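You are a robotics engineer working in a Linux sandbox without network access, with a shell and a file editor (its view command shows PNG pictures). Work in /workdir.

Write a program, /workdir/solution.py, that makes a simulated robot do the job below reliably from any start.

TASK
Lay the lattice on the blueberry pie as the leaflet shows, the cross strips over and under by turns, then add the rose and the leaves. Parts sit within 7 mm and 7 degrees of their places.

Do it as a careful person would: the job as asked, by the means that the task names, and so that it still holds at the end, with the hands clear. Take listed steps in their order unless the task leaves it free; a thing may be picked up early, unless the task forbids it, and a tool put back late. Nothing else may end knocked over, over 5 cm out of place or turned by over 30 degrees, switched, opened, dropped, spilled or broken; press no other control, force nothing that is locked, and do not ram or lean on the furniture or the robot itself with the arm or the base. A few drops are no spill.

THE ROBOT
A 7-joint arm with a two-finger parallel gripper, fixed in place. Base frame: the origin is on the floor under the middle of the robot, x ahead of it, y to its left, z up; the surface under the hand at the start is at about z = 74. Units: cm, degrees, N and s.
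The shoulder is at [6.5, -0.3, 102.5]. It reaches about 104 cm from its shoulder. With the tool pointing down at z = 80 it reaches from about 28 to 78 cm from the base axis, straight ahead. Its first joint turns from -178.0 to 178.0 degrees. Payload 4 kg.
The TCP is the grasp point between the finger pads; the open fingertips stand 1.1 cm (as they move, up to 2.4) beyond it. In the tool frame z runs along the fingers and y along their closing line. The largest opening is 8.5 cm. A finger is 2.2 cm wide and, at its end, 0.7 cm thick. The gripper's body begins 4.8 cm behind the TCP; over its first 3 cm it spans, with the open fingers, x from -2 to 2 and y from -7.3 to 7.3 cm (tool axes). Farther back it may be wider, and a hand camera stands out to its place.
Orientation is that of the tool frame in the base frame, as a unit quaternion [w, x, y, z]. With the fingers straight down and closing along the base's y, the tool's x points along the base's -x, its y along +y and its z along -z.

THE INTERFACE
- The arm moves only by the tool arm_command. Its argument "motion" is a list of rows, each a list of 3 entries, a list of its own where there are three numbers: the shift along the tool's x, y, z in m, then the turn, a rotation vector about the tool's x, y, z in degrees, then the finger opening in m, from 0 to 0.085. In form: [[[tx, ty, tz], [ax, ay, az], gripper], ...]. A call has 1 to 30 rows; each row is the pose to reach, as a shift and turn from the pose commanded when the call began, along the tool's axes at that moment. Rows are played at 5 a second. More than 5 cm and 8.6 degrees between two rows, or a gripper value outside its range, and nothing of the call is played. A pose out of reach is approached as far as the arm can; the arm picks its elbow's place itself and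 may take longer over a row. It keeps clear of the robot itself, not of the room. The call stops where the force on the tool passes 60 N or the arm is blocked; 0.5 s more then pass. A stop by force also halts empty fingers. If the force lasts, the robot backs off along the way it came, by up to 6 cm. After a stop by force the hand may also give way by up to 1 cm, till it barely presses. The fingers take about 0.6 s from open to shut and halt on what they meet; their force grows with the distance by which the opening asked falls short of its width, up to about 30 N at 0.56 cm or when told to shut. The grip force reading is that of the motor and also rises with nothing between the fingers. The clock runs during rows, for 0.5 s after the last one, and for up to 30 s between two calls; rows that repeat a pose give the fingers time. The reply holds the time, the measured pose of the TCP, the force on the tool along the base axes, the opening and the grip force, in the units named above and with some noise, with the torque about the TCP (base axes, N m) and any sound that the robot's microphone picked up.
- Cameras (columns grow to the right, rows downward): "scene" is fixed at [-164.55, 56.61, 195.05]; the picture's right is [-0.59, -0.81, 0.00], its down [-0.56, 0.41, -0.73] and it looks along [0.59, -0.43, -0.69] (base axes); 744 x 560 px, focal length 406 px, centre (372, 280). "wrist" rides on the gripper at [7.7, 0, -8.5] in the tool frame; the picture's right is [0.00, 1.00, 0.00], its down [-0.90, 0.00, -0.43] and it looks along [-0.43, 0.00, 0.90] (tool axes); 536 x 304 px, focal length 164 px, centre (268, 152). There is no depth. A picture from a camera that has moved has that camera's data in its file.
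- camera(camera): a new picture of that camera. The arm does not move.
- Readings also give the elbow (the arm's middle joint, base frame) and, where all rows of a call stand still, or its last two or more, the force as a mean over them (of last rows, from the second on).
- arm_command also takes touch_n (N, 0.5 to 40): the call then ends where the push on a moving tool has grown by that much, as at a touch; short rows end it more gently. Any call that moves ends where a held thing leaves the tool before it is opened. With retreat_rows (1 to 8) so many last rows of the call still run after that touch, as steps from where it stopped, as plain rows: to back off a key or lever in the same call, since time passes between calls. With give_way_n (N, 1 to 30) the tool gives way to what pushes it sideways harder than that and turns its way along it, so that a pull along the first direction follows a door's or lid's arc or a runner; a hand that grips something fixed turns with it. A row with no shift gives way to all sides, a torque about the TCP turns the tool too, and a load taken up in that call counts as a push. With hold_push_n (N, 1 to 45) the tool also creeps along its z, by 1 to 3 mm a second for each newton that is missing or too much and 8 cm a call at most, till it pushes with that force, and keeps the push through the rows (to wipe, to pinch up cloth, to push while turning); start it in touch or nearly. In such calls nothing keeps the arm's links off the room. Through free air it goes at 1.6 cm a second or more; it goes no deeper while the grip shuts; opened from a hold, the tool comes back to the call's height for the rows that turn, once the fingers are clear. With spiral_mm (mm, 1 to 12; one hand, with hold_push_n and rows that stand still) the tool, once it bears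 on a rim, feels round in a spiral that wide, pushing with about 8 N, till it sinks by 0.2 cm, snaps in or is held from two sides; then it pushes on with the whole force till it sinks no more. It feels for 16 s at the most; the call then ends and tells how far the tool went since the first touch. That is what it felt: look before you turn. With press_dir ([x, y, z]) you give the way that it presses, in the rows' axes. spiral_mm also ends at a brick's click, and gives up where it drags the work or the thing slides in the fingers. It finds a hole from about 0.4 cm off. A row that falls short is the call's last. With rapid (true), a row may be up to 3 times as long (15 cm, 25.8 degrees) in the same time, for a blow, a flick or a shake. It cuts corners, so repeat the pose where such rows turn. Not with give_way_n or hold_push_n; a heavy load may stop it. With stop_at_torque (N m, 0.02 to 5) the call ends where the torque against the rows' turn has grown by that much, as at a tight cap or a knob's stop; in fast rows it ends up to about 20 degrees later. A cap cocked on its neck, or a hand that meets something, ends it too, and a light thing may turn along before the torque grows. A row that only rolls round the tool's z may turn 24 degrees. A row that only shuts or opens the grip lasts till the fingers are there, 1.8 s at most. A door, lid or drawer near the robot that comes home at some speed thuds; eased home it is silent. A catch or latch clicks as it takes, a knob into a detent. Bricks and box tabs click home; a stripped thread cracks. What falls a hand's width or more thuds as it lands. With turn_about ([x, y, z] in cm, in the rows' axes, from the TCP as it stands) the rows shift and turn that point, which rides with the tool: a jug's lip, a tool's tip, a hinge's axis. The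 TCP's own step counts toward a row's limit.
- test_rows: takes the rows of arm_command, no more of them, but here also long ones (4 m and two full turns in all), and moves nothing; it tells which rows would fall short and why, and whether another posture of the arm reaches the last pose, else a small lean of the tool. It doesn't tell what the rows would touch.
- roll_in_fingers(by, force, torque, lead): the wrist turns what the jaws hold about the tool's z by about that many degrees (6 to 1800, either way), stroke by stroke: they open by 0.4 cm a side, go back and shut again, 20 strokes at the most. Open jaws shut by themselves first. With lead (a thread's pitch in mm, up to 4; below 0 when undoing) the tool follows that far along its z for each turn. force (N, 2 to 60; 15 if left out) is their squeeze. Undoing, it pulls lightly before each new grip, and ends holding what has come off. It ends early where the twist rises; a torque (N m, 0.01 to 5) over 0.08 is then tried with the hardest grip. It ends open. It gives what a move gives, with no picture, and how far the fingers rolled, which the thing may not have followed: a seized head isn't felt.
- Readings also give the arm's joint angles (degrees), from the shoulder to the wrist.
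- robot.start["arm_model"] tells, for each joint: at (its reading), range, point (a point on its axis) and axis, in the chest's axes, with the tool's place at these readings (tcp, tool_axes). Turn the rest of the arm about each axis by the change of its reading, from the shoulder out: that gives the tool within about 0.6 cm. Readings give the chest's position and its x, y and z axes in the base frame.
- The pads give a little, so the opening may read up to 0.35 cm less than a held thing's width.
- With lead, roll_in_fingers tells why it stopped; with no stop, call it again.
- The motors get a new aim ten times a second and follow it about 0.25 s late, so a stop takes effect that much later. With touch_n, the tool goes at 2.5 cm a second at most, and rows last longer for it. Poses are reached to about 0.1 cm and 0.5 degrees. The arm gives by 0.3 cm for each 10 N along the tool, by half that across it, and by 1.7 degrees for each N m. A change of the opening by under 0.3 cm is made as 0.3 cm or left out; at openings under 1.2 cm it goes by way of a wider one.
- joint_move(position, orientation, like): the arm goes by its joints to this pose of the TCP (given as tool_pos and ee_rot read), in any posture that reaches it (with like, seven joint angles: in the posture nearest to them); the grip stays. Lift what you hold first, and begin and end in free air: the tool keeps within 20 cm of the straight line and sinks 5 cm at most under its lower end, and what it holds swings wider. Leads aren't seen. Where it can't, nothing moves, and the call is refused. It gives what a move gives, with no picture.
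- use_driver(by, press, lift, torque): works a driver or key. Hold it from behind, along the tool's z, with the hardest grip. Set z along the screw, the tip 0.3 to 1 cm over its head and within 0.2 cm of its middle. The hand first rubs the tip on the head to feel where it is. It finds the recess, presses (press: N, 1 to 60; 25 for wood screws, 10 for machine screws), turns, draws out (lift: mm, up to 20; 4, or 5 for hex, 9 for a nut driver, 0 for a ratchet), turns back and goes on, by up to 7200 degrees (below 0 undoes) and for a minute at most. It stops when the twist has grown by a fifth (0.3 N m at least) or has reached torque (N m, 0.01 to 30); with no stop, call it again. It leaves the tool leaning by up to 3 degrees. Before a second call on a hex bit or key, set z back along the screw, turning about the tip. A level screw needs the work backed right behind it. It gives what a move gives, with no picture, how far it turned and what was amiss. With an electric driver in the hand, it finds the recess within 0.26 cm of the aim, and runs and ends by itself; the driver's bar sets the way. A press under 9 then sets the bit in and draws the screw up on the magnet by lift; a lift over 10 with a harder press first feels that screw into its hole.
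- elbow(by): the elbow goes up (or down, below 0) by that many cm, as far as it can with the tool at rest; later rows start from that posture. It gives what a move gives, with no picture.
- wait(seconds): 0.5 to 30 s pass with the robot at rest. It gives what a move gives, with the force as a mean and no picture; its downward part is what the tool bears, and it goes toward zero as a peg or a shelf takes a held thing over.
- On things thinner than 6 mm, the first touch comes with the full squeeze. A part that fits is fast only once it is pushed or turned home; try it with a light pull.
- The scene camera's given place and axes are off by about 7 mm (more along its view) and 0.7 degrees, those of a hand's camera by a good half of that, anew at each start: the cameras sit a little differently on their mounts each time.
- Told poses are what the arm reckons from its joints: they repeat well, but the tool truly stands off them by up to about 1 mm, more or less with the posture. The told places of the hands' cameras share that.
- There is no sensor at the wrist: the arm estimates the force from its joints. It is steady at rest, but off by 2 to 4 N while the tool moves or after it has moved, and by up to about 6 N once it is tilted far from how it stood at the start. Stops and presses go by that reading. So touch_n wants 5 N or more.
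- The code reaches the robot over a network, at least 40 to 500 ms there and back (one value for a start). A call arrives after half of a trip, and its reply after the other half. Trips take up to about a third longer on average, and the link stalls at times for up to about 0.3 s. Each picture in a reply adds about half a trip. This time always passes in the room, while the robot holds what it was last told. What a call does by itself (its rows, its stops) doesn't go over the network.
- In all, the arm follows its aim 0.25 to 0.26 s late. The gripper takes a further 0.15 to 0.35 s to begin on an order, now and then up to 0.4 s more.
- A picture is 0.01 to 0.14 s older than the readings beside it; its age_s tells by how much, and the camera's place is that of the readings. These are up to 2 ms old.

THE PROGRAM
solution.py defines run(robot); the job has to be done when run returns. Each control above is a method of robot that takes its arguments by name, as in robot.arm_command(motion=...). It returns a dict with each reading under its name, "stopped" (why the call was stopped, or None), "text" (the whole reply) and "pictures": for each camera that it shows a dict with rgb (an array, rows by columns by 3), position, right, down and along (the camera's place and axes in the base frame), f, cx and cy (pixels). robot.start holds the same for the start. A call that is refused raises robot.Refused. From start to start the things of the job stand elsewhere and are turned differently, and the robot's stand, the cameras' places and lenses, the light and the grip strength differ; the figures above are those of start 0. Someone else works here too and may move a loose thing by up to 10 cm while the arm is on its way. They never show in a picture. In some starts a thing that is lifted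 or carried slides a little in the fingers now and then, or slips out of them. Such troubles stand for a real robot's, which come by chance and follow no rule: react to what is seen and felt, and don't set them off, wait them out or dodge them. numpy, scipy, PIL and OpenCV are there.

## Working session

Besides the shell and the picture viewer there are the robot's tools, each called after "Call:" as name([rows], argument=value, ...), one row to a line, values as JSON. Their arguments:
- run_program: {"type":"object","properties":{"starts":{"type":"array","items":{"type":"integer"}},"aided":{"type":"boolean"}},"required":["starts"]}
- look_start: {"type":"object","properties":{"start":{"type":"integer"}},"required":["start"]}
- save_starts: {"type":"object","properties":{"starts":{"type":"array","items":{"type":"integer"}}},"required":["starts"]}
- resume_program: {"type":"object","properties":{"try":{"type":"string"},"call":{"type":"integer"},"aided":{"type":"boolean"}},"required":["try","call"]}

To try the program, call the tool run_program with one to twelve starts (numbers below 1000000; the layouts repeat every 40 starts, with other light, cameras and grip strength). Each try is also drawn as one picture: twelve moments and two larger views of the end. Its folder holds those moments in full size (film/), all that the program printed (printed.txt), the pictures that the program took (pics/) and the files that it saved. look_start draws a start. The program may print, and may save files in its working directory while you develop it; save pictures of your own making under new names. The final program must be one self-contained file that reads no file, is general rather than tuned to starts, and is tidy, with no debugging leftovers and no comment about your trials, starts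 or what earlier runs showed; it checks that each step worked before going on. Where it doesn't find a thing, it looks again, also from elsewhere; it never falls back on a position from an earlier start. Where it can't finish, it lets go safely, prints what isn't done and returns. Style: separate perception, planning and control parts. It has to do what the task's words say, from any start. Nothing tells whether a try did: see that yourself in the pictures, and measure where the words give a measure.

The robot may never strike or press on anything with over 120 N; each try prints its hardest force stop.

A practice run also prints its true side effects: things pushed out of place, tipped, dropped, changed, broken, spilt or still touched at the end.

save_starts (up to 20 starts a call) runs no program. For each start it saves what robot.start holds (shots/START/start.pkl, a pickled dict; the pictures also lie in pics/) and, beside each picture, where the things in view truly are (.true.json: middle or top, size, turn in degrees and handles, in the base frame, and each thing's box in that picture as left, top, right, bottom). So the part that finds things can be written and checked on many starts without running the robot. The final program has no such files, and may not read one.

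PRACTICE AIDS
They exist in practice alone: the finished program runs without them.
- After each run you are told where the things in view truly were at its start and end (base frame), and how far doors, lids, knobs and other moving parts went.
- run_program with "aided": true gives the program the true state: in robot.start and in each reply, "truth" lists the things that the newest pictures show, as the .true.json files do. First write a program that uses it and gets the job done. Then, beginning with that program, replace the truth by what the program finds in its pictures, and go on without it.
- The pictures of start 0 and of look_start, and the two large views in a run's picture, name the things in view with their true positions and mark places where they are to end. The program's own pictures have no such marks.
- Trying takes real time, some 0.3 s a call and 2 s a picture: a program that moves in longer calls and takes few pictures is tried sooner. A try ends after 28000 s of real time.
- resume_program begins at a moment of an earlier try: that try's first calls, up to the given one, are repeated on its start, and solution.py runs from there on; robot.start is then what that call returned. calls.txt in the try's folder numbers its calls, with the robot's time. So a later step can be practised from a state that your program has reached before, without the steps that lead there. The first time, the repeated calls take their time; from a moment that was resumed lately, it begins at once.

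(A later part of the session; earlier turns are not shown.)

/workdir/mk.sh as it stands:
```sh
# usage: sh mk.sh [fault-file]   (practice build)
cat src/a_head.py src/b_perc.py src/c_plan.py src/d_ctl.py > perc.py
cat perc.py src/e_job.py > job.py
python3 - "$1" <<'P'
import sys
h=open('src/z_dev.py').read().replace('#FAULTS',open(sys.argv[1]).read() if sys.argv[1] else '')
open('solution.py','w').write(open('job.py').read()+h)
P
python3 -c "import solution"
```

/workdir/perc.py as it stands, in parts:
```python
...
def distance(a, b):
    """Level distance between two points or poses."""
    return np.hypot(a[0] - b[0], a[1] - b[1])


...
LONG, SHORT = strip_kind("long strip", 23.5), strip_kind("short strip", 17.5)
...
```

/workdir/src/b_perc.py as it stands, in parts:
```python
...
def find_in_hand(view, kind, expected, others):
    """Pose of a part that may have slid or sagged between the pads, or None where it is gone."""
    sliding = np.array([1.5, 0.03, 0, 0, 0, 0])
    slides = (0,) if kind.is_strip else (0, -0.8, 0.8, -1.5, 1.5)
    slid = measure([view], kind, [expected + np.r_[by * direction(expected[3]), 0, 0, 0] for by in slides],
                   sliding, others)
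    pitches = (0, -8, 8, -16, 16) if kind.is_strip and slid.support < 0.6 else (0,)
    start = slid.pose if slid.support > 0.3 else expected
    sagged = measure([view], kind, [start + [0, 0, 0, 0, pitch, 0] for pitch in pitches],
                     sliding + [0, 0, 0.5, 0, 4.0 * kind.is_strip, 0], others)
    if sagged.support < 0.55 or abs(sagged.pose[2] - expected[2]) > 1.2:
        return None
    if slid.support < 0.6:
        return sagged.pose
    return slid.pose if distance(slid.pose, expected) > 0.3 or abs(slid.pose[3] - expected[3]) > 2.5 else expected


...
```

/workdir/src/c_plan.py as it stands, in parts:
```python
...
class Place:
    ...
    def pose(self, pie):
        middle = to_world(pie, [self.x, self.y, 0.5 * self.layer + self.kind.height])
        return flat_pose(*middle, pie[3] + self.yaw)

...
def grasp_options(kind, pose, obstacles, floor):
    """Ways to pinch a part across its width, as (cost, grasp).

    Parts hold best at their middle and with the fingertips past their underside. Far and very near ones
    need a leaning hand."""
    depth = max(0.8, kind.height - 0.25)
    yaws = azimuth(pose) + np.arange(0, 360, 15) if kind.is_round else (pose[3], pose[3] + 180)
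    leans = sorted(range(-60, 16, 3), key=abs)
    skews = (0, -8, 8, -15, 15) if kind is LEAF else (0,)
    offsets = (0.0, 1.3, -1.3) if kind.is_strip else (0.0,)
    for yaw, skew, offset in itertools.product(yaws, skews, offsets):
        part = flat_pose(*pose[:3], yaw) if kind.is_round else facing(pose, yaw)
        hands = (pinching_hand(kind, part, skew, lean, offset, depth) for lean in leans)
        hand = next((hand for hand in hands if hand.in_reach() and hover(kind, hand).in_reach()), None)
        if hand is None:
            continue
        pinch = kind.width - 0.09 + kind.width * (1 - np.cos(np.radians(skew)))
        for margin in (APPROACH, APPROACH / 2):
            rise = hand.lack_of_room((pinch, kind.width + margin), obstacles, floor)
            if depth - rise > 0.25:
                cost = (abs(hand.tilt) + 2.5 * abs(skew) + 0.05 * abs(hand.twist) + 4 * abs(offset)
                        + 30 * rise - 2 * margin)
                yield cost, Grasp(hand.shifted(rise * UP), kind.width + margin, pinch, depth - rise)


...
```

```bash
cd /workdir && python3 - <<'E'
import re
p='src/b_perc.py'; s=open(p).read()
old="""    return slid.pose if distance(slid.pose, expected) > 0.3 or abs(slid.pose[3] - expected[3]) > 2.5 else expected
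"""
new="""    doubt = 0.9 if kind is LONG else 0.3  # of a long strip only the far end is in sight
    return slid.pose if distance(slid.pose, expected) > doubt or abs(slid.pose[3] - expected[3]) > 2.5 else expected
"""
assert old in s; s=s.replace(old,new); open(p,'w').write(s)
p='src/c_plan.py'; s=open(p).read()
old="pinch = kind.width - 0.09 + kind.width"
new="pinch = kind.width - (0.1 if kind.is_round else 0.09) + kind.width"
assert old in s; s=s.replace(old,new); open(p,'w').write(s)
E
sh mk.sh
```

```text
(no output)
```

Call:
run_program(starts=[532,573,614,655,696,737,778,819,1000,2001,3002,4003], aided=false)

```text
start 532: the program ran to its end; ended at 384 s after 253 calls; force stops 0; side effects: none; picture: runs/017_start532/film.png
truly, at the start (base frame, cm): short frozen strip middle [60.5, 1.9, 75.2], turned 46.0 degrees; long frozen strip middle [53.2, 8.8, 75.2], turned 46.0 degrees; short frozen strip middle [56.8, 5.4, 75.2], turned 46.0 degrees; short frozen strip middle [3.3, 63.5, 75.2], turned 46.0 degrees; long frozen strip middle [49.6, 12.3, 75.2], turned 46.0 degrees; long frozen strip middle [46.0, 15.7, 75.2], turned 46.0 degrees; long frozen strip middle [10.6, 56.6, 75.2], turned 46.0 degrees; short frozen strip middle [6.9, 60.1, 75.2], turned 46.0 degrees; long frozen strip middle [14.2, 53.2, 75.2], turned 46.0 degrees; long frozen strip middle [17.8, 49.7, 75.2], turned 46.0 degrees; pastry leaf middle [16.8, 73.9, 75.2], turned -44.0 degrees; pastry leaf middle [22.2, 68.8, 75.2], turned -44.0 degrees; pastry leaf middle [59.5, 26.1, 75.2], turned -44.0 degrees; pastry leaf middle [64.8, 21.0, 75.2], turned -44.0 degrees; pastry leaf middle [70.2, 15.9, 75.2], turned -44.0 degrees; pastry rose middle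 [29.7, 18.6, 74.7], turned 80.0 degrees
truly, at the end (base frame, cm): short frozen strip middle [29.1, 31.2, 79.5], turned 135.0 degrees; long frozen strip middle [38.6, 34.4, 80.0], turned 45.0 degrees; short frozen strip middle [41.7, 31.3, 79.0], turned 45.0 degrees; short frozen strip middle [41.4, 43.8, 79.5], turned 135.0 degrees; long frozen strip middle [32.1, 34.5, 79.5], turned 135.0 degrees; long frozen strip middle [35.2, 37.5, 79.5], turned 135.0 degrees; long frozen strip middle [32.2, 40.6, 80.0], turned 45.0 degrees; short frozen strip middle [29.2, 43.8, 79.0], turned 46.0 degrees; long frozen strip middle [38.4, 40.7, 79.5], turned 135.0 degrees; long frozen strip middle [35.3, 37.6, 79.0], turned 45.0 degrees; pastry leaf middle [38.4, 34.4, 80.5], turned -45.0 degrees; pastry leaf middle [32.2, 40.6, 80.5], turned -45.0 degrees; pastry leaf middle [43.1, 39.0, 80.5], turned -169.0 degrees; pastry leaf middle [27.6, 36.0, 80.5], turned 11.0 degrees; pastry leaf middle [33.8, 29.7, 80.5], turned 77.0 degrees; pastry leaf middle [36.8, 45.2, 80.5], turned 80.0 degrees
The lattice, the rose and the leaves are in place.
 | cpu 15 pics 76

start 573: the program ran to its end; ended at 367 s after 269 calls; force stops 0; side effects: none; picture: runs/017_start573/film.png
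truly, at the start (base frame, cm): short frozen strip middle [50.2, -27.9, 75.2], turned 0.0 degrees; long frozen strip middle [50.2, -17.9, 75.2], turned 0.0 degrees; short frozen strip middle [50.2, -22.9, 75.2], turned 0.0 degrees; short frozen strip middle [45.6, 51.6, 75.2], turned -1.0 degrees; long frozen strip middle [50.3, -12.9, 75.2], turned 0.0 degrees; long frozen strip middle [50.3, -7.9, 75.2], turned 0.0 degrees; long frozen strip middle [45.5, 41.6, 75.2], turned -1.0 degrees; short frozen strip middle [45.5, 46.6, 75.2], turned -1.0 degrees; long frozen strip middle [45.4, 36.6, 75.2], turned -1.0 degrees; long frozen strip middle [45.4, 31.6, 75.2], turned -1.0 degrees; pastry leaf middle [62.3, 48.9, 75.2], turned -91.0 degrees; pastry leaf middle [62.3, 41.5, 75.2], turned -91.0 degrees; pastry leaf middle [62.2, 34.1, 75.2], turned -91.0 degrees; pastry leaf middle [67.1, -10.5, 75.2], turned -90.0 degrees; pastry leaf middle [67.0, -17.9, 75.2], turned -90.0 degrees; pastry leaf middle [67.0, -25.3, 75.2], turned -90.0 degrees
truly, at the end (base frame, cm): short frozen strip middle [60.3, 11.6, 79.5], turned 90.0 degrees; long frozen strip middle [51.6, 7.1, 80.0], turned 0.0 degrees; short frozen strip middle [51.6, 2.7, 79.0], turned 0.0 degrees; short frozen strip middle [42.7, 11.5, 79.5], turned 90.0 degrees; long frozen strip middle [56.0, 11.5, 79.5], turned 90.0 degrees; long frozen strip middle [51.5, 11.5, 79.0], turned 0.0 degrees; long frozen strip middle [51.5, 15.9, 80.0], turned 1.0 degrees; short frozen strip middle [51.5, 20.4, 79.0], turned 0.0 degrees; long frozen strip middle [47.0, 11.5, 79.5], turned 90.0 degrees; long frozen strip middle [51.5, 11.5, 79.5], turned 90.0 degrees; pastry leaf middle [51.6, 7.1, 80.5], turned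 -90.0 degrees; pastry leaf middle [51.5, 15.9, 80.5], turned -91.0 degrees; pastry leaf middle [58.1, 15.9, 80.5], turned -145.0 degrees; pastry leaf middle [44.9, 15.8, 80.5], turned -35.0 degrees; pastry leaf middle [45.0, 7.1, 80.5], turned 35.0 degrees; pastry leaf middle [58.1, 7.1, 80.5], turned -35.0 degrees
The lattice, the rose and the leaves are in place.
slid@42 exam@45 | cpu 16 pics 80

start 614: the program ran to its end; ended at 414 s after 253 calls; force stops 0; side effects: none; picture: runs/017_start614/film.png
truly, at the start (base frame, cm): short frozen strip middle [62.2, 13.7, 75.2], turned 50.0 degrees; long frozen strip middle [54.6, 20.2, 75.2], turned 50.0 degrees; short frozen strip middle [58.4, 16.9, 75.2], turned 50.0 degrees; short frozen strip middle [3.2, 69.2, 75.2], turned 45.0 degrees; long frozen strip middle [50.8, 23.4, 75.2], turned 50.0 degrees; long frozen strip middle [46.9, 26.6, 75.2], turned 50.0 degrees; long frozen strip middle [10.2, 62.2, 75.2], turned 45.0 degrees; short frozen strip middle [6.7, 65.7, 75.2], turned 45.0 degrees; long frozen strip middle [13.8, 58.6, 75.2], turned 45.0 degrees; long frozen strip middle [17.3, 55.1, 75.2], turned 45.0 degrees; pastry leaf middle [16.9, 79.3, 75.2], turned -45.0 degrees; pastry leaf middle [22.1, 74.0, 75.2], turned -45.0 degrees; pastry leaf middle [27.3, 68.8, 75.2], turned -45.0 degrees; pastry leaf middle [59.8, 37.8, 75.2], turned -40.0 degrees; pastry leaf middle [65.4, 33.0, 75.2], turned -40.0 degrees; pastry leaf middle [71.1, 28.2, 75.2], turned -40.0 degrees
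truly, at the end (base frame, cm): short frozen strip middle [41.6, 50.9, 79.5], turned 135.0 degrees; long frozen strip middle [38.5, 41.5, 80.0], turned 46.0 degrees; short frozen strip middle [41.7, 38.4, 79.0], turned 45.0 degrees; short frozen strip middle [29.1, 38.3, 79.5], turned 135.0 degrees; long frozen strip middle [32.3, 41.5, 79.5], turned 135.0 degrees; long frozen strip middle [35.4, 44.6, 79.5], turned 135.0 degrees; long frozen strip middle [32.1, 47.7, 80.0], turned 45.0 degrees; short frozen strip middle [29.2, 50.8, 79.0], turned 45.0 degrees; long frozen strip middle [38.4, 47.7, 79.5], turned 135.0 degrees; long frozen strip middle [35.4, 44.6, 79.0], turned 46.0 degrees; pastry leaf middle [38.5, 41.5, 80.5], turned -44.0 degrees; pastry leaf middle [32.2, 47.7, 80.5], turned -45.0 degrees; pastry leaf middle [43.2, 46.2, 80.5], turned -170.0 degrees; pastry leaf middle [27.6, 43.0, 80.5], turned 13.0 degrees; pastry leaf middle [33.9, 36.8, 80.5], turned 78.0 degrees; pastry leaf middle [36.9, 52.4, 80.5], turned 78.0 degrees
The lattice, the rose and the leaves are in place.
 | cpu 15 pics 76

start 655: the program ran to its end; ended at 344 s after 253 calls; force stops 0; side effects: none; picture: runs/017_start655/film.png
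truly, at the start (base frame, cm): short frozen strip middle [60.9, 16.3, 75.2], turned 45.0 degrees; long frozen strip middle [53.9, 23.4, 75.2], turned 45.0 degrees; short frozen strip middle [57.4, 19.8, 75.2], turned 45.0 degrees; short frozen strip middle [-1.6, 72.0, 75.2], turned 49.0 degrees; long frozen strip middle [50.4, 26.9, 75.2], turned 45.0 degrees; long frozen strip middle [46.9, 30.5, 75.2], turned 45.0 degrees; long frozen strip middle [5.9, 65.4, 75.2], turned 49.0 degrees; short frozen strip middle [2.2, 68.7, 75.2], turned 49.0 degrees; long frozen strip middle [9.7, 62.1, 75.2], turned 49.0 degrees; long frozen strip middle [13.5, 58.8, 75.2], turned 49.0 degrees; pastry leaf middle [11.4, 82.9, 75.2], turned -41.0 degrees; pastry leaf middle [17.0, 78.0, 75.2], turned -41.0 degrees; pastry leaf middle [22.6, 73.1, 75.2], turned -41.0 degrees; pastry leaf middle [60.6, 40.5, 75.2], turned -45.0 degrees; pastry leaf middle [65.8, 35.2, 75.2], turned -45.0 degrees; pastry leaf middle [71.0, 29.9, 75.2], turned -45.0 degrees
truly, at the end (base frame, cm): short frozen strip middle [25.7, 41.8, 79.5], turned 135.0 degrees; long frozen strip middle [35.0, 44.8, 80.0], turned 46.0 degrees; short frozen strip middle [38.1, 41.9, 79.0], turned 45.0 degrees; short frozen strip middle [38.0, 54.4, 79.5], turned 135.0 degrees; long frozen strip middle [28.8, 45.0, 79.5], turned 135.0 degrees; long frozen strip middle [31.9, 48.1, 79.5], turned 135.0 degrees; long frozen strip middle [28.7, 51.2, 80.0], turned 45.0 degrees; short frozen strip middle [25.7, 54.3, 79.0], turned 45.0 degrees; long frozen strip middle [35.0, 51.2, 79.5], turned 135.0 degrees; long frozen strip middle [31.8, 48.1, 79.0], turned 45.0 degrees; pastry leaf middle [34.9, 45.0,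 80.5], turned -45.0 degrees; pastry leaf middle [28.7, 51.3, 80.5], turned -45.0 degrees; pastry leaf middle [39.7, 49.7, 80.5], turned -171.0 degrees; pastry leaf middle [24.1, 46.5, 80.5], turned 13.0 degrees; pastry leaf middle [30.3, 40.2, 80.5], turned 78.0 degrees; pastry leaf middle [33.4, 55.8, 80.5], turned 77.0 degrees
The lattice, the rose and the leaves are in place.
 | cpu 15 pics 76

start 696: the program ran to its end; ended at 444 s after 254 calls; force stops 0; side effects: none; picture: runs/017_start696/film.png
truly, at the start (base frame, cm): short frozen strip middle [60.8, 4.1, 75.2], turned 50.0 degrees; long frozen strip middle [53.2, 10.6, 75.2], turned 50.0 degrees; short frozen strip middle [57.0, 7.3, 75.2], turned 50.0 degrees; short frozen strip middle [2.1, 62.6, 75.2], turned 44.0 degrees; long frozen strip middle [49.4, 13.8, 75.2], turned 50.0 degrees; long frozen strip middle [45.6, 17.1, 75.2], turned 50.0 degrees; long frozen strip middle [9.0, 55.4, 75.2], turned 44.0 degrees; short frozen strip middle [5.6, 59.0, 75.2], turned 44.0 degrees; long frozen strip middle [12.5, 51.8, 75.2], turned 44.0 degrees; long frozen strip middle [16.0, 48.2, 75.2], turned 44.0 degrees; pastry leaf middle [16.0, 72.4, 75.2], turned -46.0 degrees; pastry leaf middle [21.1, 67.1, 75.2], turned -46.0 degrees; pastry leaf middle [26.3, 61.8, 75.2], turned -46.0 degrees; pastry leaf middle [58.5, 28.2, 75.2], turned -40.0 degrees; pastry leaf middle [64.1, 23.4, 75.2], turned -40.0 degrees; pastry leaf middle [69.7, 18.6, 75.2], turned -40.0 degrees
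truly, at the end (base frame, cm): short frozen strip middle [29.0, 31.4, 79.5], turned 135.0 degrees; long frozen strip middle [38.6, 34.4, 80.0], turned 45.0 degrees; short frozen strip middle [41.7, 31.4, 79.0], turned 45.0 degrees; short frozen strip middle [41.4, 43.9, 79.5], turned 136.0 degrees; long frozen strip middle [32.2, 34.4, 79.5], turned 135.0 degrees; long frozen strip middle [35.3, 37.6, 79.5], turned 135.0 degrees; long frozen strip middle [32.2, 40.6, 80.0], turned 45.0 degrees; short frozen strip middle [29.1, 43.8, 79.0], turned 45.0 degrees; long frozen strip middle [38.3, 40.7, 79.5], turned 135.0 degrees; long frozen strip middle [35.3, 37.5, 79.0], turned 45.0 degrees; pastry leaf middle [38.4, 34.4, 80.5], turned -46.0 degrees; pastry leaf middle [32.2, 40.7, 80.5], turned -45.0 degrees; pastry leaf middle [36.8, 45.3, 80.5], turned -102.0 degrees; pastry leaf middle [27.6, 35.9, 80.5], turned 13.0 degrees; pastry leaf middle [33.7, 29.9, 80.5], turned 79.0 degrees; pastry leaf middle [43.2, 39.1, 80.5], turned 10.0 degrees
The lattice, the rose and the leaves are in place.
 | cpu 15 pics 76

start 737: the program ran to its end; ended at 356 s after 254 calls; force stops 0; side effects: none; picture: runs/017_start737/film.png
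truly, at the start (base frame, cm): short frozen strip middle [63.8, 12.8, 75.2], turned 46.0 degrees; long frozen strip middle [56.6, 19.7, 75.2], turned 46.0 degrees; short frozen strip middle [60.2, 16.3, 75.2], turned 46.0 degrees; short frozen strip middle [2.2, 67.1, 75.2], turned 47.0 degrees; long frozen strip middle [52.9, 23.2, 75.2], turned 46.0 degrees; long frozen strip middle [49.3, 26.6, 75.2], turned 46.0 degrees; long frozen strip middle [9.5, 60.3, 75.2], turned 47.0 degrees; short frozen strip middle [5.9, 63.7, 75.2], turned 47.0 degrees; long frozen strip middle [13.2, 57.0, 75.2], turned 47.0 degrees; long frozen strip middle [16.9, 53.6, 75.2], turned 47.0 degrees; pastry leaf middle [15.5, 77.7, 75.2], turned -43.0 degrees; pastry leaf middle [20.9, 72.7, 75.2], turned -43.0 degrees; pastry leaf middle [26.4, 67.7, 75.2], turned -43.0 degrees; pastry leaf middle [62.8, 37.0, 75.2], turned -44.0 degrees; pastry rose middle [29.8, 26.0, 74.7], turned -66.0 degrees
truly, at the end (base frame, cm): short frozen strip middle [29.1, 38.4, 79.5], turned 135.0 degrees; long frozen strip middle [38.6, 41.4, 80.0], turned 45.0 degrees; short frozen strip middle [41.7, 38.4, 79.0], turned 45.0 degrees; short frozen strip middle [41.6, 50.9, 79.5], turned 135.0 degrees; long frozen strip middle [32.2, 41.4, 79.5], turned 135.0 degrees; long frozen strip middle [35.4, 44.6, 79.5], turned 135.0 degrees; long frozen strip middle [32.3, 47.7, 80.0], turned 45.0 degrees; short frozen strip middle [29.2, 50.8, 79.0], turned 46.0 degrees; long frozen strip middle [38.5, 47.8, 79.5], turned 136.0 degrees; long frozen strip middle [35.3, 44.6, 79.0], turned 45.0 degrees; pastry leaf middle [38.5, 41.5, 80.5], turned -46.0 degrees; pastry leaf middle [32.2, 47.8,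 80.5], turned -47.0 degrees; pastry leaf middle [36.9, 52.4, 80.5], turned -102.0 degrees; pastry leaf middle [27.7, 42.9, 80.5], turned 12.0 degrees; pastry leaf middle [33.9, 36.9, 80.5], turned 78.0 degrees; pastry leaf middle [43.2, 46.2, 80.5], turned 11.0 degrees
The lattice, the rose and the leaves are in place.
 | cpu 15 pics 76

start 778: the program ran to its end; ended at 331 s after 253 calls; force stops 0; side effects: none; picture: runs/017_start778/film.png
truly, at the start (base frame, cm): short frozen strip middle [58.9, 5.2, 75.2], turned 46.0 degrees; long frozen strip middle [51.7, 12.1, 75.2], turned 46.0 degrees; short frozen strip middle [55.3, 8.6, 75.2], turned 46.0 degrees; short frozen strip middle [4.8, 63.0, 75.2], turned 47.0 degrees; long frozen strip middle [48.1, 15.5, 75.2], turned 46.0 degrees; long frozen strip middle [44.5, 19.0, 75.2], turned 46.0 degrees; long frozen strip middle [12.1, 56.2, 75.2], turned 47.0 degrees; short frozen strip middle [8.5, 59.6, 75.2], turned 47.0 degrees; long frozen strip middle [15.8, 52.8, 75.2], turned 47.0 degrees; long frozen strip middle [19.4, 49.4, 75.2], turned 47.0 degrees; pastry leaf middle [18.2, 73.5, 75.2], turned -43.0 degrees; pastry leaf middle [23.6, 68.5, 75.2], turned -43.0 degrees; pastry leaf middle [29.0, 63.4, 75.2], turned -43.0 degrees; pastry leaf middle [58.0, 29.3, 75.2], turned -44.0 degrees; pastry leaf middle [63.4, 24.2, 75.2], turned -44.0 degrees; pastry leaf middle [68.7, 19.1, 75.2], turned -44.0 degrees
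truly, at the end (base frame, cm): short frozen strip middle [29.1, 31.3, 79.5], turned 136.0 degrees; long frozen strip middle [38.5, 34.5, 80.0], turned 45.0 degrees; short frozen strip middle [41.6, 31.3, 79.0], turned 45.0 degrees; short frozen strip middle [41.5, 43.8, 79.5], turned 135.0 degrees; long frozen strip middle [32.3, 34.5, 79.5], turned 135.0 degrees; long frozen strip middle [35.3, 37.5, 79.5], turned 136.0 degrees; long frozen strip middle [32.2, 40.6, 80.0], turned 45.0 degrees; short frozen strip middle [29.1, 43.7, 79.0], turned 45.0 degrees; long frozen strip middle [38.4, 40.6, 79.5], turned 135.0 degrees; long frozen strip middle [35.4, 37.5, 79.0], turned 45.0 degrees; pastry leaf middle [38.5, 34.4, 80.5], turned -45.0 degrees; pastry leaf middle [32.2, 40.7, 80.5], turned -45.0 degrees; pastry leaf middle [43.2, 39.0, 80.5], turned -168.0 degrees; pastry leaf middle [27.6, 35.9, 80.5], turned 10.0 degrees; pastry leaf middle [33.8, 29.8, 80.5], turned 81.0 degrees; pastry leaf middle [36.8, 45.2, 80.5], turned 78.0 degrees
The lattice, the rose and the leaves are in place.
 | cpu 15 pics 76

start 819: the program ran to its end; ended at 340 s after 255 calls; force stops 0; side effects: none; picture: runs/017_start819/film.png
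truly, at the start (base frame, cm): short frozen strip middle [37.2, -35.5, 75.2], turned 5.0 degrees; long frozen strip middle [36.4, -25.5, 75.2], turned 5.0 degrees; short frozen strip middle [36.8, -30.5, 75.2], turned 5.0 degrees; short frozen strip middle [34.1, 46.3, 75.2], turned -1.0 degrees; long frozen strip middle [36.0, -20.6, 75.2], turned 5.0 degrees; long frozen strip middle [35.6, -15.6, 75.2], turned 5.0 degrees; long frozen strip middle [33.9, 36.3, 75.2], turned -1.0 degrees; short frozen strip middle [34.0, 41.3, 75.2], turned -1.0 degrees; long frozen strip middle [33.8, 31.3, 75.2], turned -1.0 degrees; long frozen strip middle [33.7, 26.3, 75.2], turned -1.0 degrees; pastry leaf middle [50.8, 43.3, 75.2], turned -91.0 degrees; pastry leaf middle [50.7, 35.9, 75.2], turned -91.0 degrees; pastry leaf middle [50.5, 28.5, 75.2], turned -91.0 degrees; pastry leaf middle [52.5, -16.8, 75.2], turned -85.0 degrees; pastry leaf middle [53.1, -24.2, 75.2], turned -85.0 degrees; pastry leaf middle [53.7, -31.6, 75.2], turned -85.0 degrees
truly, at the end (base frame, cm): short frozen strip middle [32.8, 6.3, 79.5], turned 90.0 degrees; long frozen strip middle [41.6, 2.1, 80.0], turned 0.0 degrees; short frozen strip middle [41.4, -2.4, 79.0], turned 0.0 degrees; short frozen strip middle [50.4, 6.7, 79.5], turned 91.0 degrees; long frozen strip middle [37.1, 6.6, 79.5], turned 90.0 degrees; long frozen strip middle [41.6, 6.5, 79.5], turned 90.0 degrees; long frozen strip middle [41.5, 10.9, 80.0], turned 0.0 degrees; short frozen strip middle [41.3, 15.2, 79.0], turned 0.0 degrees; long frozen strip middle [45.9, 6.6, 79.5], turned 90.0 degrees; long frozen strip middle [41.5, 6.5, 79.0], turned 0.0 degrees; pastry leaf middle [41.6, 2.2, 80.5], turned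 -90.0 degrees; pastry leaf middle [48.1, 2.2, 80.5], turned 146.0 degrees; pastry leaf middle [34.9, 2.1, 80.5], turned -147.0 degrees; pastry leaf middle [34.9, 10.9, 80.5], turned -32.0 degrees; pastry leaf middle [48.0, 11.0, 80.5], turned 35.0 degrees; pastry leaf middle [41.4, 10.9, 80.5], turned 90.0 degrees
The lattice, the rose and the leaves are in place.
 | cpu 16 pics 76

start 1000: the program ran to its end; ended at 442 s after 253 calls; force stops 0; side effects: none; picture: runs/017_start1000/film.png
truly, at the start (base frame, cm): short frozen strip middle [58.1, 16.9, 75.2], turned 41.0 degrees; long frozen strip middle [51.6, 24.4, 75.2], turned 41.0 degrees; short frozen strip middle [54.9, 20.7, 75.2], turned 41.0 degrees; short frozen strip middle [-0.9, 71.9, 75.2], turned 45.0 degrees; long frozen strip middle [48.3, 28.2, 75.2], turned 41.0 degrees; long frozen strip middle [45.0, 31.9, 75.2], turned 41.0 degrees; long frozen strip middle [6.2, 64.8, 75.2], turned 45.0 degrees; short frozen strip middle [2.6, 68.4, 75.2], turned 45.0 degrees; long frozen strip middle [9.7, 61.3, 75.2], turned 45.0 degrees; long frozen strip middle [13.3, 57.8, 75.2], turned 45.0 degrees; pastry leaf middle [12.7, 82.0, 75.2], turned -45.0 degrees; pastry leaf middle [18.0, 76.8, 75.2], turned -45.0 degrees; pastry leaf middle [59.3, 41.1, 75.2], turned -49.0 degrees; pastry leaf middle [64.2, 35.5, 75.2], turned -49.0 degrees; pastry leaf middle [69.1, 29.9, 75.2], turned -49.0 degrees; pastry rose middle [25.2, 31.3, 74.7], turned -78.0 degrees
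truly, at the end (base frame, cm): short frozen strip middle [37.9, 54.3, 79.5], turned 135.0 degrees; long frozen strip middle [34.9, 45.0, 80.0], turned 45.0 degrees; short frozen strip middle [38.0, 41.8, 79.0], turned 45.0 degrees; short frozen strip middle [25.5, 41.9, 79.5], turned 135.0 degrees; long frozen strip middle [35.0, 51.3, 79.5], turned 135.0 degrees; long frozen strip middle [31.9, 48.0, 79.0], turned 45.0 degrees; long frozen strip middle [28.7, 51.2, 80.0], turned 45.0 degrees; short frozen strip middle [25.7, 54.3, 79.0], turned 45.0 degrees; long frozen strip middle [28.6, 45.0, 79.5], turned 135.0 degrees; long frozen strip middle [31.8, 48.0, 79.5], turned 135.0 degrees; pastry leaf middle [34.9, 45.0, 80.5], turned -45.0 degrees; pastry leaf middle [28.6, 51.2, 80.5], turned -44.0 degrees; pastry leaf middle [39.6, 49.7, 80.5], turned -170.0 degrees; pastry leaf middle [24.0, 46.6, 80.5], turned 10.0 degrees; pastry leaf middle [30.2, 40.3, 80.5], turned 80.0 degrees; pastry leaf middle [33.4, 55.9, 80.5], turned 78.0 degrees
The lattice, the rose and the leaves are in place.
 | cpu 16 pics 76

start 2001: the program ran to its end; ended at 332 s after 253 calls; force stops 0; side effects: none; picture: runs/017_start2001/film.png
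truly, at the start (base frame, cm): short frozen strip middle [55.6, 13.8, 75.2], turned 44.0 degrees; long frozen strip middle [48.7, 21.0, 75.2], turned 44.0 degrees; short frozen strip middle [52.1, 17.4, 75.2], turned 44.0 degrees; short frozen strip middle [-1.1, 72.8, 75.2], turned 47.0 degrees; long frozen strip middle [45.2, 24.6, 75.2], turned 44.0 degrees; long frozen strip middle [41.8, 28.2, 75.2], turned 44.0 degrees; long frozen strip middle [6.2, 65.9, 75.2], turned 47.0 degrees; short frozen strip middle [2.5, 69.4, 75.2], turned 47.0 degrees; long frozen strip middle [9.8, 62.5, 75.2], turned 47.0 degrees; long frozen strip middle [13.5, 59.1, 75.2], turned 47.0 degrees; pastry leaf middle [12.3, 83.2, 75.2], turned -43.0 degrees; pastry leaf middle [17.7, 78.2, 75.2], turned -43.0 degrees; pastry leaf middle [23.1, 73.1, 75.2], turned -43.0 degrees; pastry leaf middle [55.7, 37.9, 75.2], turned -46.0 degrees; pastry leaf middle [60.8, 32.6, 75.2], turned -46.0 degrees; pastry leaf middle [65.9, 27.2, 75.2], turned -46.0 degrees
truly, at the end (base frame, cm): short frozen strip middle [25.6, 41.8, 79.5], turned 135.0 degrees; long frozen strip middle [34.9, 45.1, 80.0], turned 45.0 degrees; short frozen strip middle [38.0, 42.0, 79.0], turned 45.0 degrees; short frozen strip middle [37.9, 54.5, 79.5], turned 135.0 degrees; long frozen strip middle [28.8, 45.0, 79.5], turned 135.0 degrees; long frozen strip middle [31.8, 48.2, 79.5], turned 135.0 degrees; long frozen strip middle [28.7, 51.3, 80.0], turned 46.0 degrees; short frozen strip middle [25.6, 54.3, 79.0], turned 45.0 degrees; long frozen strip middle [34.9, 51.2, 79.5], turned 135.0 degrees; long frozen strip middle [31.8, 48.2, 79.0], turned 45.0 degrees; pastry leaf middle [34.8, 45.1,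 80.5], turned -44.0 degrees; pastry leaf middle [28.7, 51.3, 80.5], turned -45.0 degrees; pastry leaf middle [39.7, 49.8, 80.5], turned -168.0 degrees; pastry leaf middle [24.1, 46.6, 80.5], turned 12.0 degrees; pastry leaf middle [30.3, 40.4, 80.5], turned 78.0 degrees; pastry leaf middle [33.3, 56.0, 80.5], turned 78.0 degrees
The lattice, the rose and the leaves are in place.
 | cpu 16 pics 76

start 3002: the program ran to its end; ended at 393 s after 254 calls; force stops 0; side effects: none; picture: runs/017_start3002/film.png
truly, at the start (base frame, cm): short frozen strip middle [44.4, -35.1, 75.2], turned 3.0 degrees; long frozen strip middle [43.9, -25.1, 75.2], turned 3.0 degrees; short frozen strip middle [44.2, -30.1, 75.2], turned 3.0 degrees; short frozen strip middle [41.4, 46.6, 75.2], turned 1.0 degrees; long frozen strip middle [43.7, -20.1, 75.2], turned 3.0 degrees; long frozen strip middle [43.5, -15.1, 75.2], turned 3.0 degrees; long frozen strip middle [41.6, 36.6, 75.2], turned 1.0 degrees; short frozen strip middle [41.5, 41.6, 75.2], turned 1.0 degrees; long frozen strip middle [41.7, 31.6, 75.2], turned 1.0 degrees; long frozen strip middle [41.8, 26.6, 75.2], turned 1.0 degrees; pastry leaf middle [58.3, 44.3, 75.2], turned -89.0 degrees; pastry leaf middle [58.4, 37.0, 75.2], turned -89.0 degrees; pastry leaf middle [58.6, 29.6, 75.2], turned -89.0 degrees; pastry leaf middle [60.4, -16.9, 75.2], turned -87.0 degrees; pastry leaf middle [60.7, -24.3, 75.2], turned -87.0 degrees; pastry leaf middle [61.1, -31.7, 75.2], turned -87.0 degrees
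truly, at the end (base frame, cm): short frozen strip middle [37.8, 6.5, 79.5], turned 90.0 degrees; long frozen strip middle [46.6, 2.1, 80.0], turned 0.0 degrees; short frozen strip middle [46.6, -2.3, 79.0], turned 0.0 degrees; short frozen strip middle [55.4, 6.6, 79.5], turned 90.0 degrees; long frozen strip middle [42.1, 6.5, 79.5], turned 90.0 degrees; long frozen strip middle [46.5, 6.5, 79.5], turned 90.0 degrees; long frozen strip middle [46.5, 10.8, 80.0], turned 0.0 degrees; short frozen strip middle [46.7, 15.2, 79.0], turned 0.0 degrees; long frozen strip middle [50.8, 6.5, 79.5], turned 90.0 degrees; long frozen strip middle [46.6, 6.4, 79.0], turned 0.0 degrees; pastry leaf middle [46.5, 2.1, 80.5], turned -89.0 degrees; pastry leaf middle [46.5, 10.9, 80.5], turned -90.0 degrees; pastry leaf middle [53.2, 11.0, 80.5], turned -146.0 degrees; pastry leaf middle [40.0, 10.9, 80.5], turned -34.0 degrees; pastry leaf middle [39.9, 2.2, 80.5], turned 34.0 degrees; pastry leaf middle [53.1, 2.0, 80.5], turned -33.0 degrees
The lattice, the rose and the leaves are in place.
 | cpu 15 pics 76

start 4003: the program ran to its end; ended at 348 s after 253 calls; force stops 0; side effects: none; picture: runs/017_start4003/film.png
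truly, at the start (base frame, cm): short frozen strip middle [41.2, -30.6, 75.2], turned -1.0 degrees; long frozen strip middle [41.4, -20.6, 75.2], turned -1.0 degrees; short frozen strip middle [41.3, -25.6, 75.2], turned -1.0 degrees; short frozen strip middle [40.0, 52.8, 75.2], turned 1.0 degrees; long frozen strip middle [41.4, -15.6, 75.2], turned -1.0 degrees; long frozen strip middle [41.5, -10.6, 75.2], turned -1.0 degrees; long frozen strip middle [40.2, 42.8, 75.2], turned 1.0 degrees; short frozen strip middle [40.1, 47.8, 75.2], turned 1.0 degrees; long frozen strip middle [40.4, 37.8, 75.2], turned 1.0 degrees; long frozen strip middle [40.5, 32.8, 75.2], turned 1.0 degrees; pastry leaf middle [56.8, 50.7, 75.2], turned -89.0 degrees; pastry leaf middle [57.0, 43.3, 75.2], turned -89.0 degrees; pastry leaf middle [57.2, 35.9, 75.2], turned -89.0 degrees; pastry leaf middle [58.3, -13.4, 75.2], turned -91.0 degrees; pastry leaf middle [58.2, -20.8, 75.2], turned -91.0 degrees; pastry leaf middle [58.0, -28.2, 75.2], turned -91.0 degrees
truly, at the end (base frame, cm): short frozen strip middle [37.7, 11.5, 79.5], turned 90.0 degrees; long frozen strip middle [46.7, 7.1, 80.0], turned 0.0 degrees; short frozen strip middle [46.7, 2.6, 79.0], turned 0.0 degrees; short frozen strip middle [55.3, 11.6, 79.5], turned 90.0 degrees; long frozen strip middle [42.1, 11.5, 79.5], turned 90.0 degrees; long frozen strip middle [46.6, 11.6, 79.5], turned 90.0 degrees; long frozen strip middle [46.6, 15.8, 80.0], turned 0.0 degrees; short frozen strip middle [46.5, 20.3, 79.0], turned 0.0 degrees; long frozen strip middle [50.9, 11.5, 79.5], turned 90.0 degrees; long frozen strip middle [46.5, 11.5, 79.0], turned 0.0 degrees; pastry leaf middle [46.5, 7.1, 80.5],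 turned -91.0 degrees; pastry leaf middle [46.5, 15.9, 80.5], turned -92.0 degrees; pastry leaf middle [53.2, 7.1, 80.5], turned 145.0 degrees; pastry leaf middle [39.9, 15.7, 80.5], turned -34.0 degrees; pastry leaf middle [40.0, 7.0, 80.5], turned 36.0 degrees; pastry leaf middle [53.0, 15.9, 80.5], turned 35.0 degrees
The lattice, the rose and the leaves are in place.
 | cpu 16 pics 76
```

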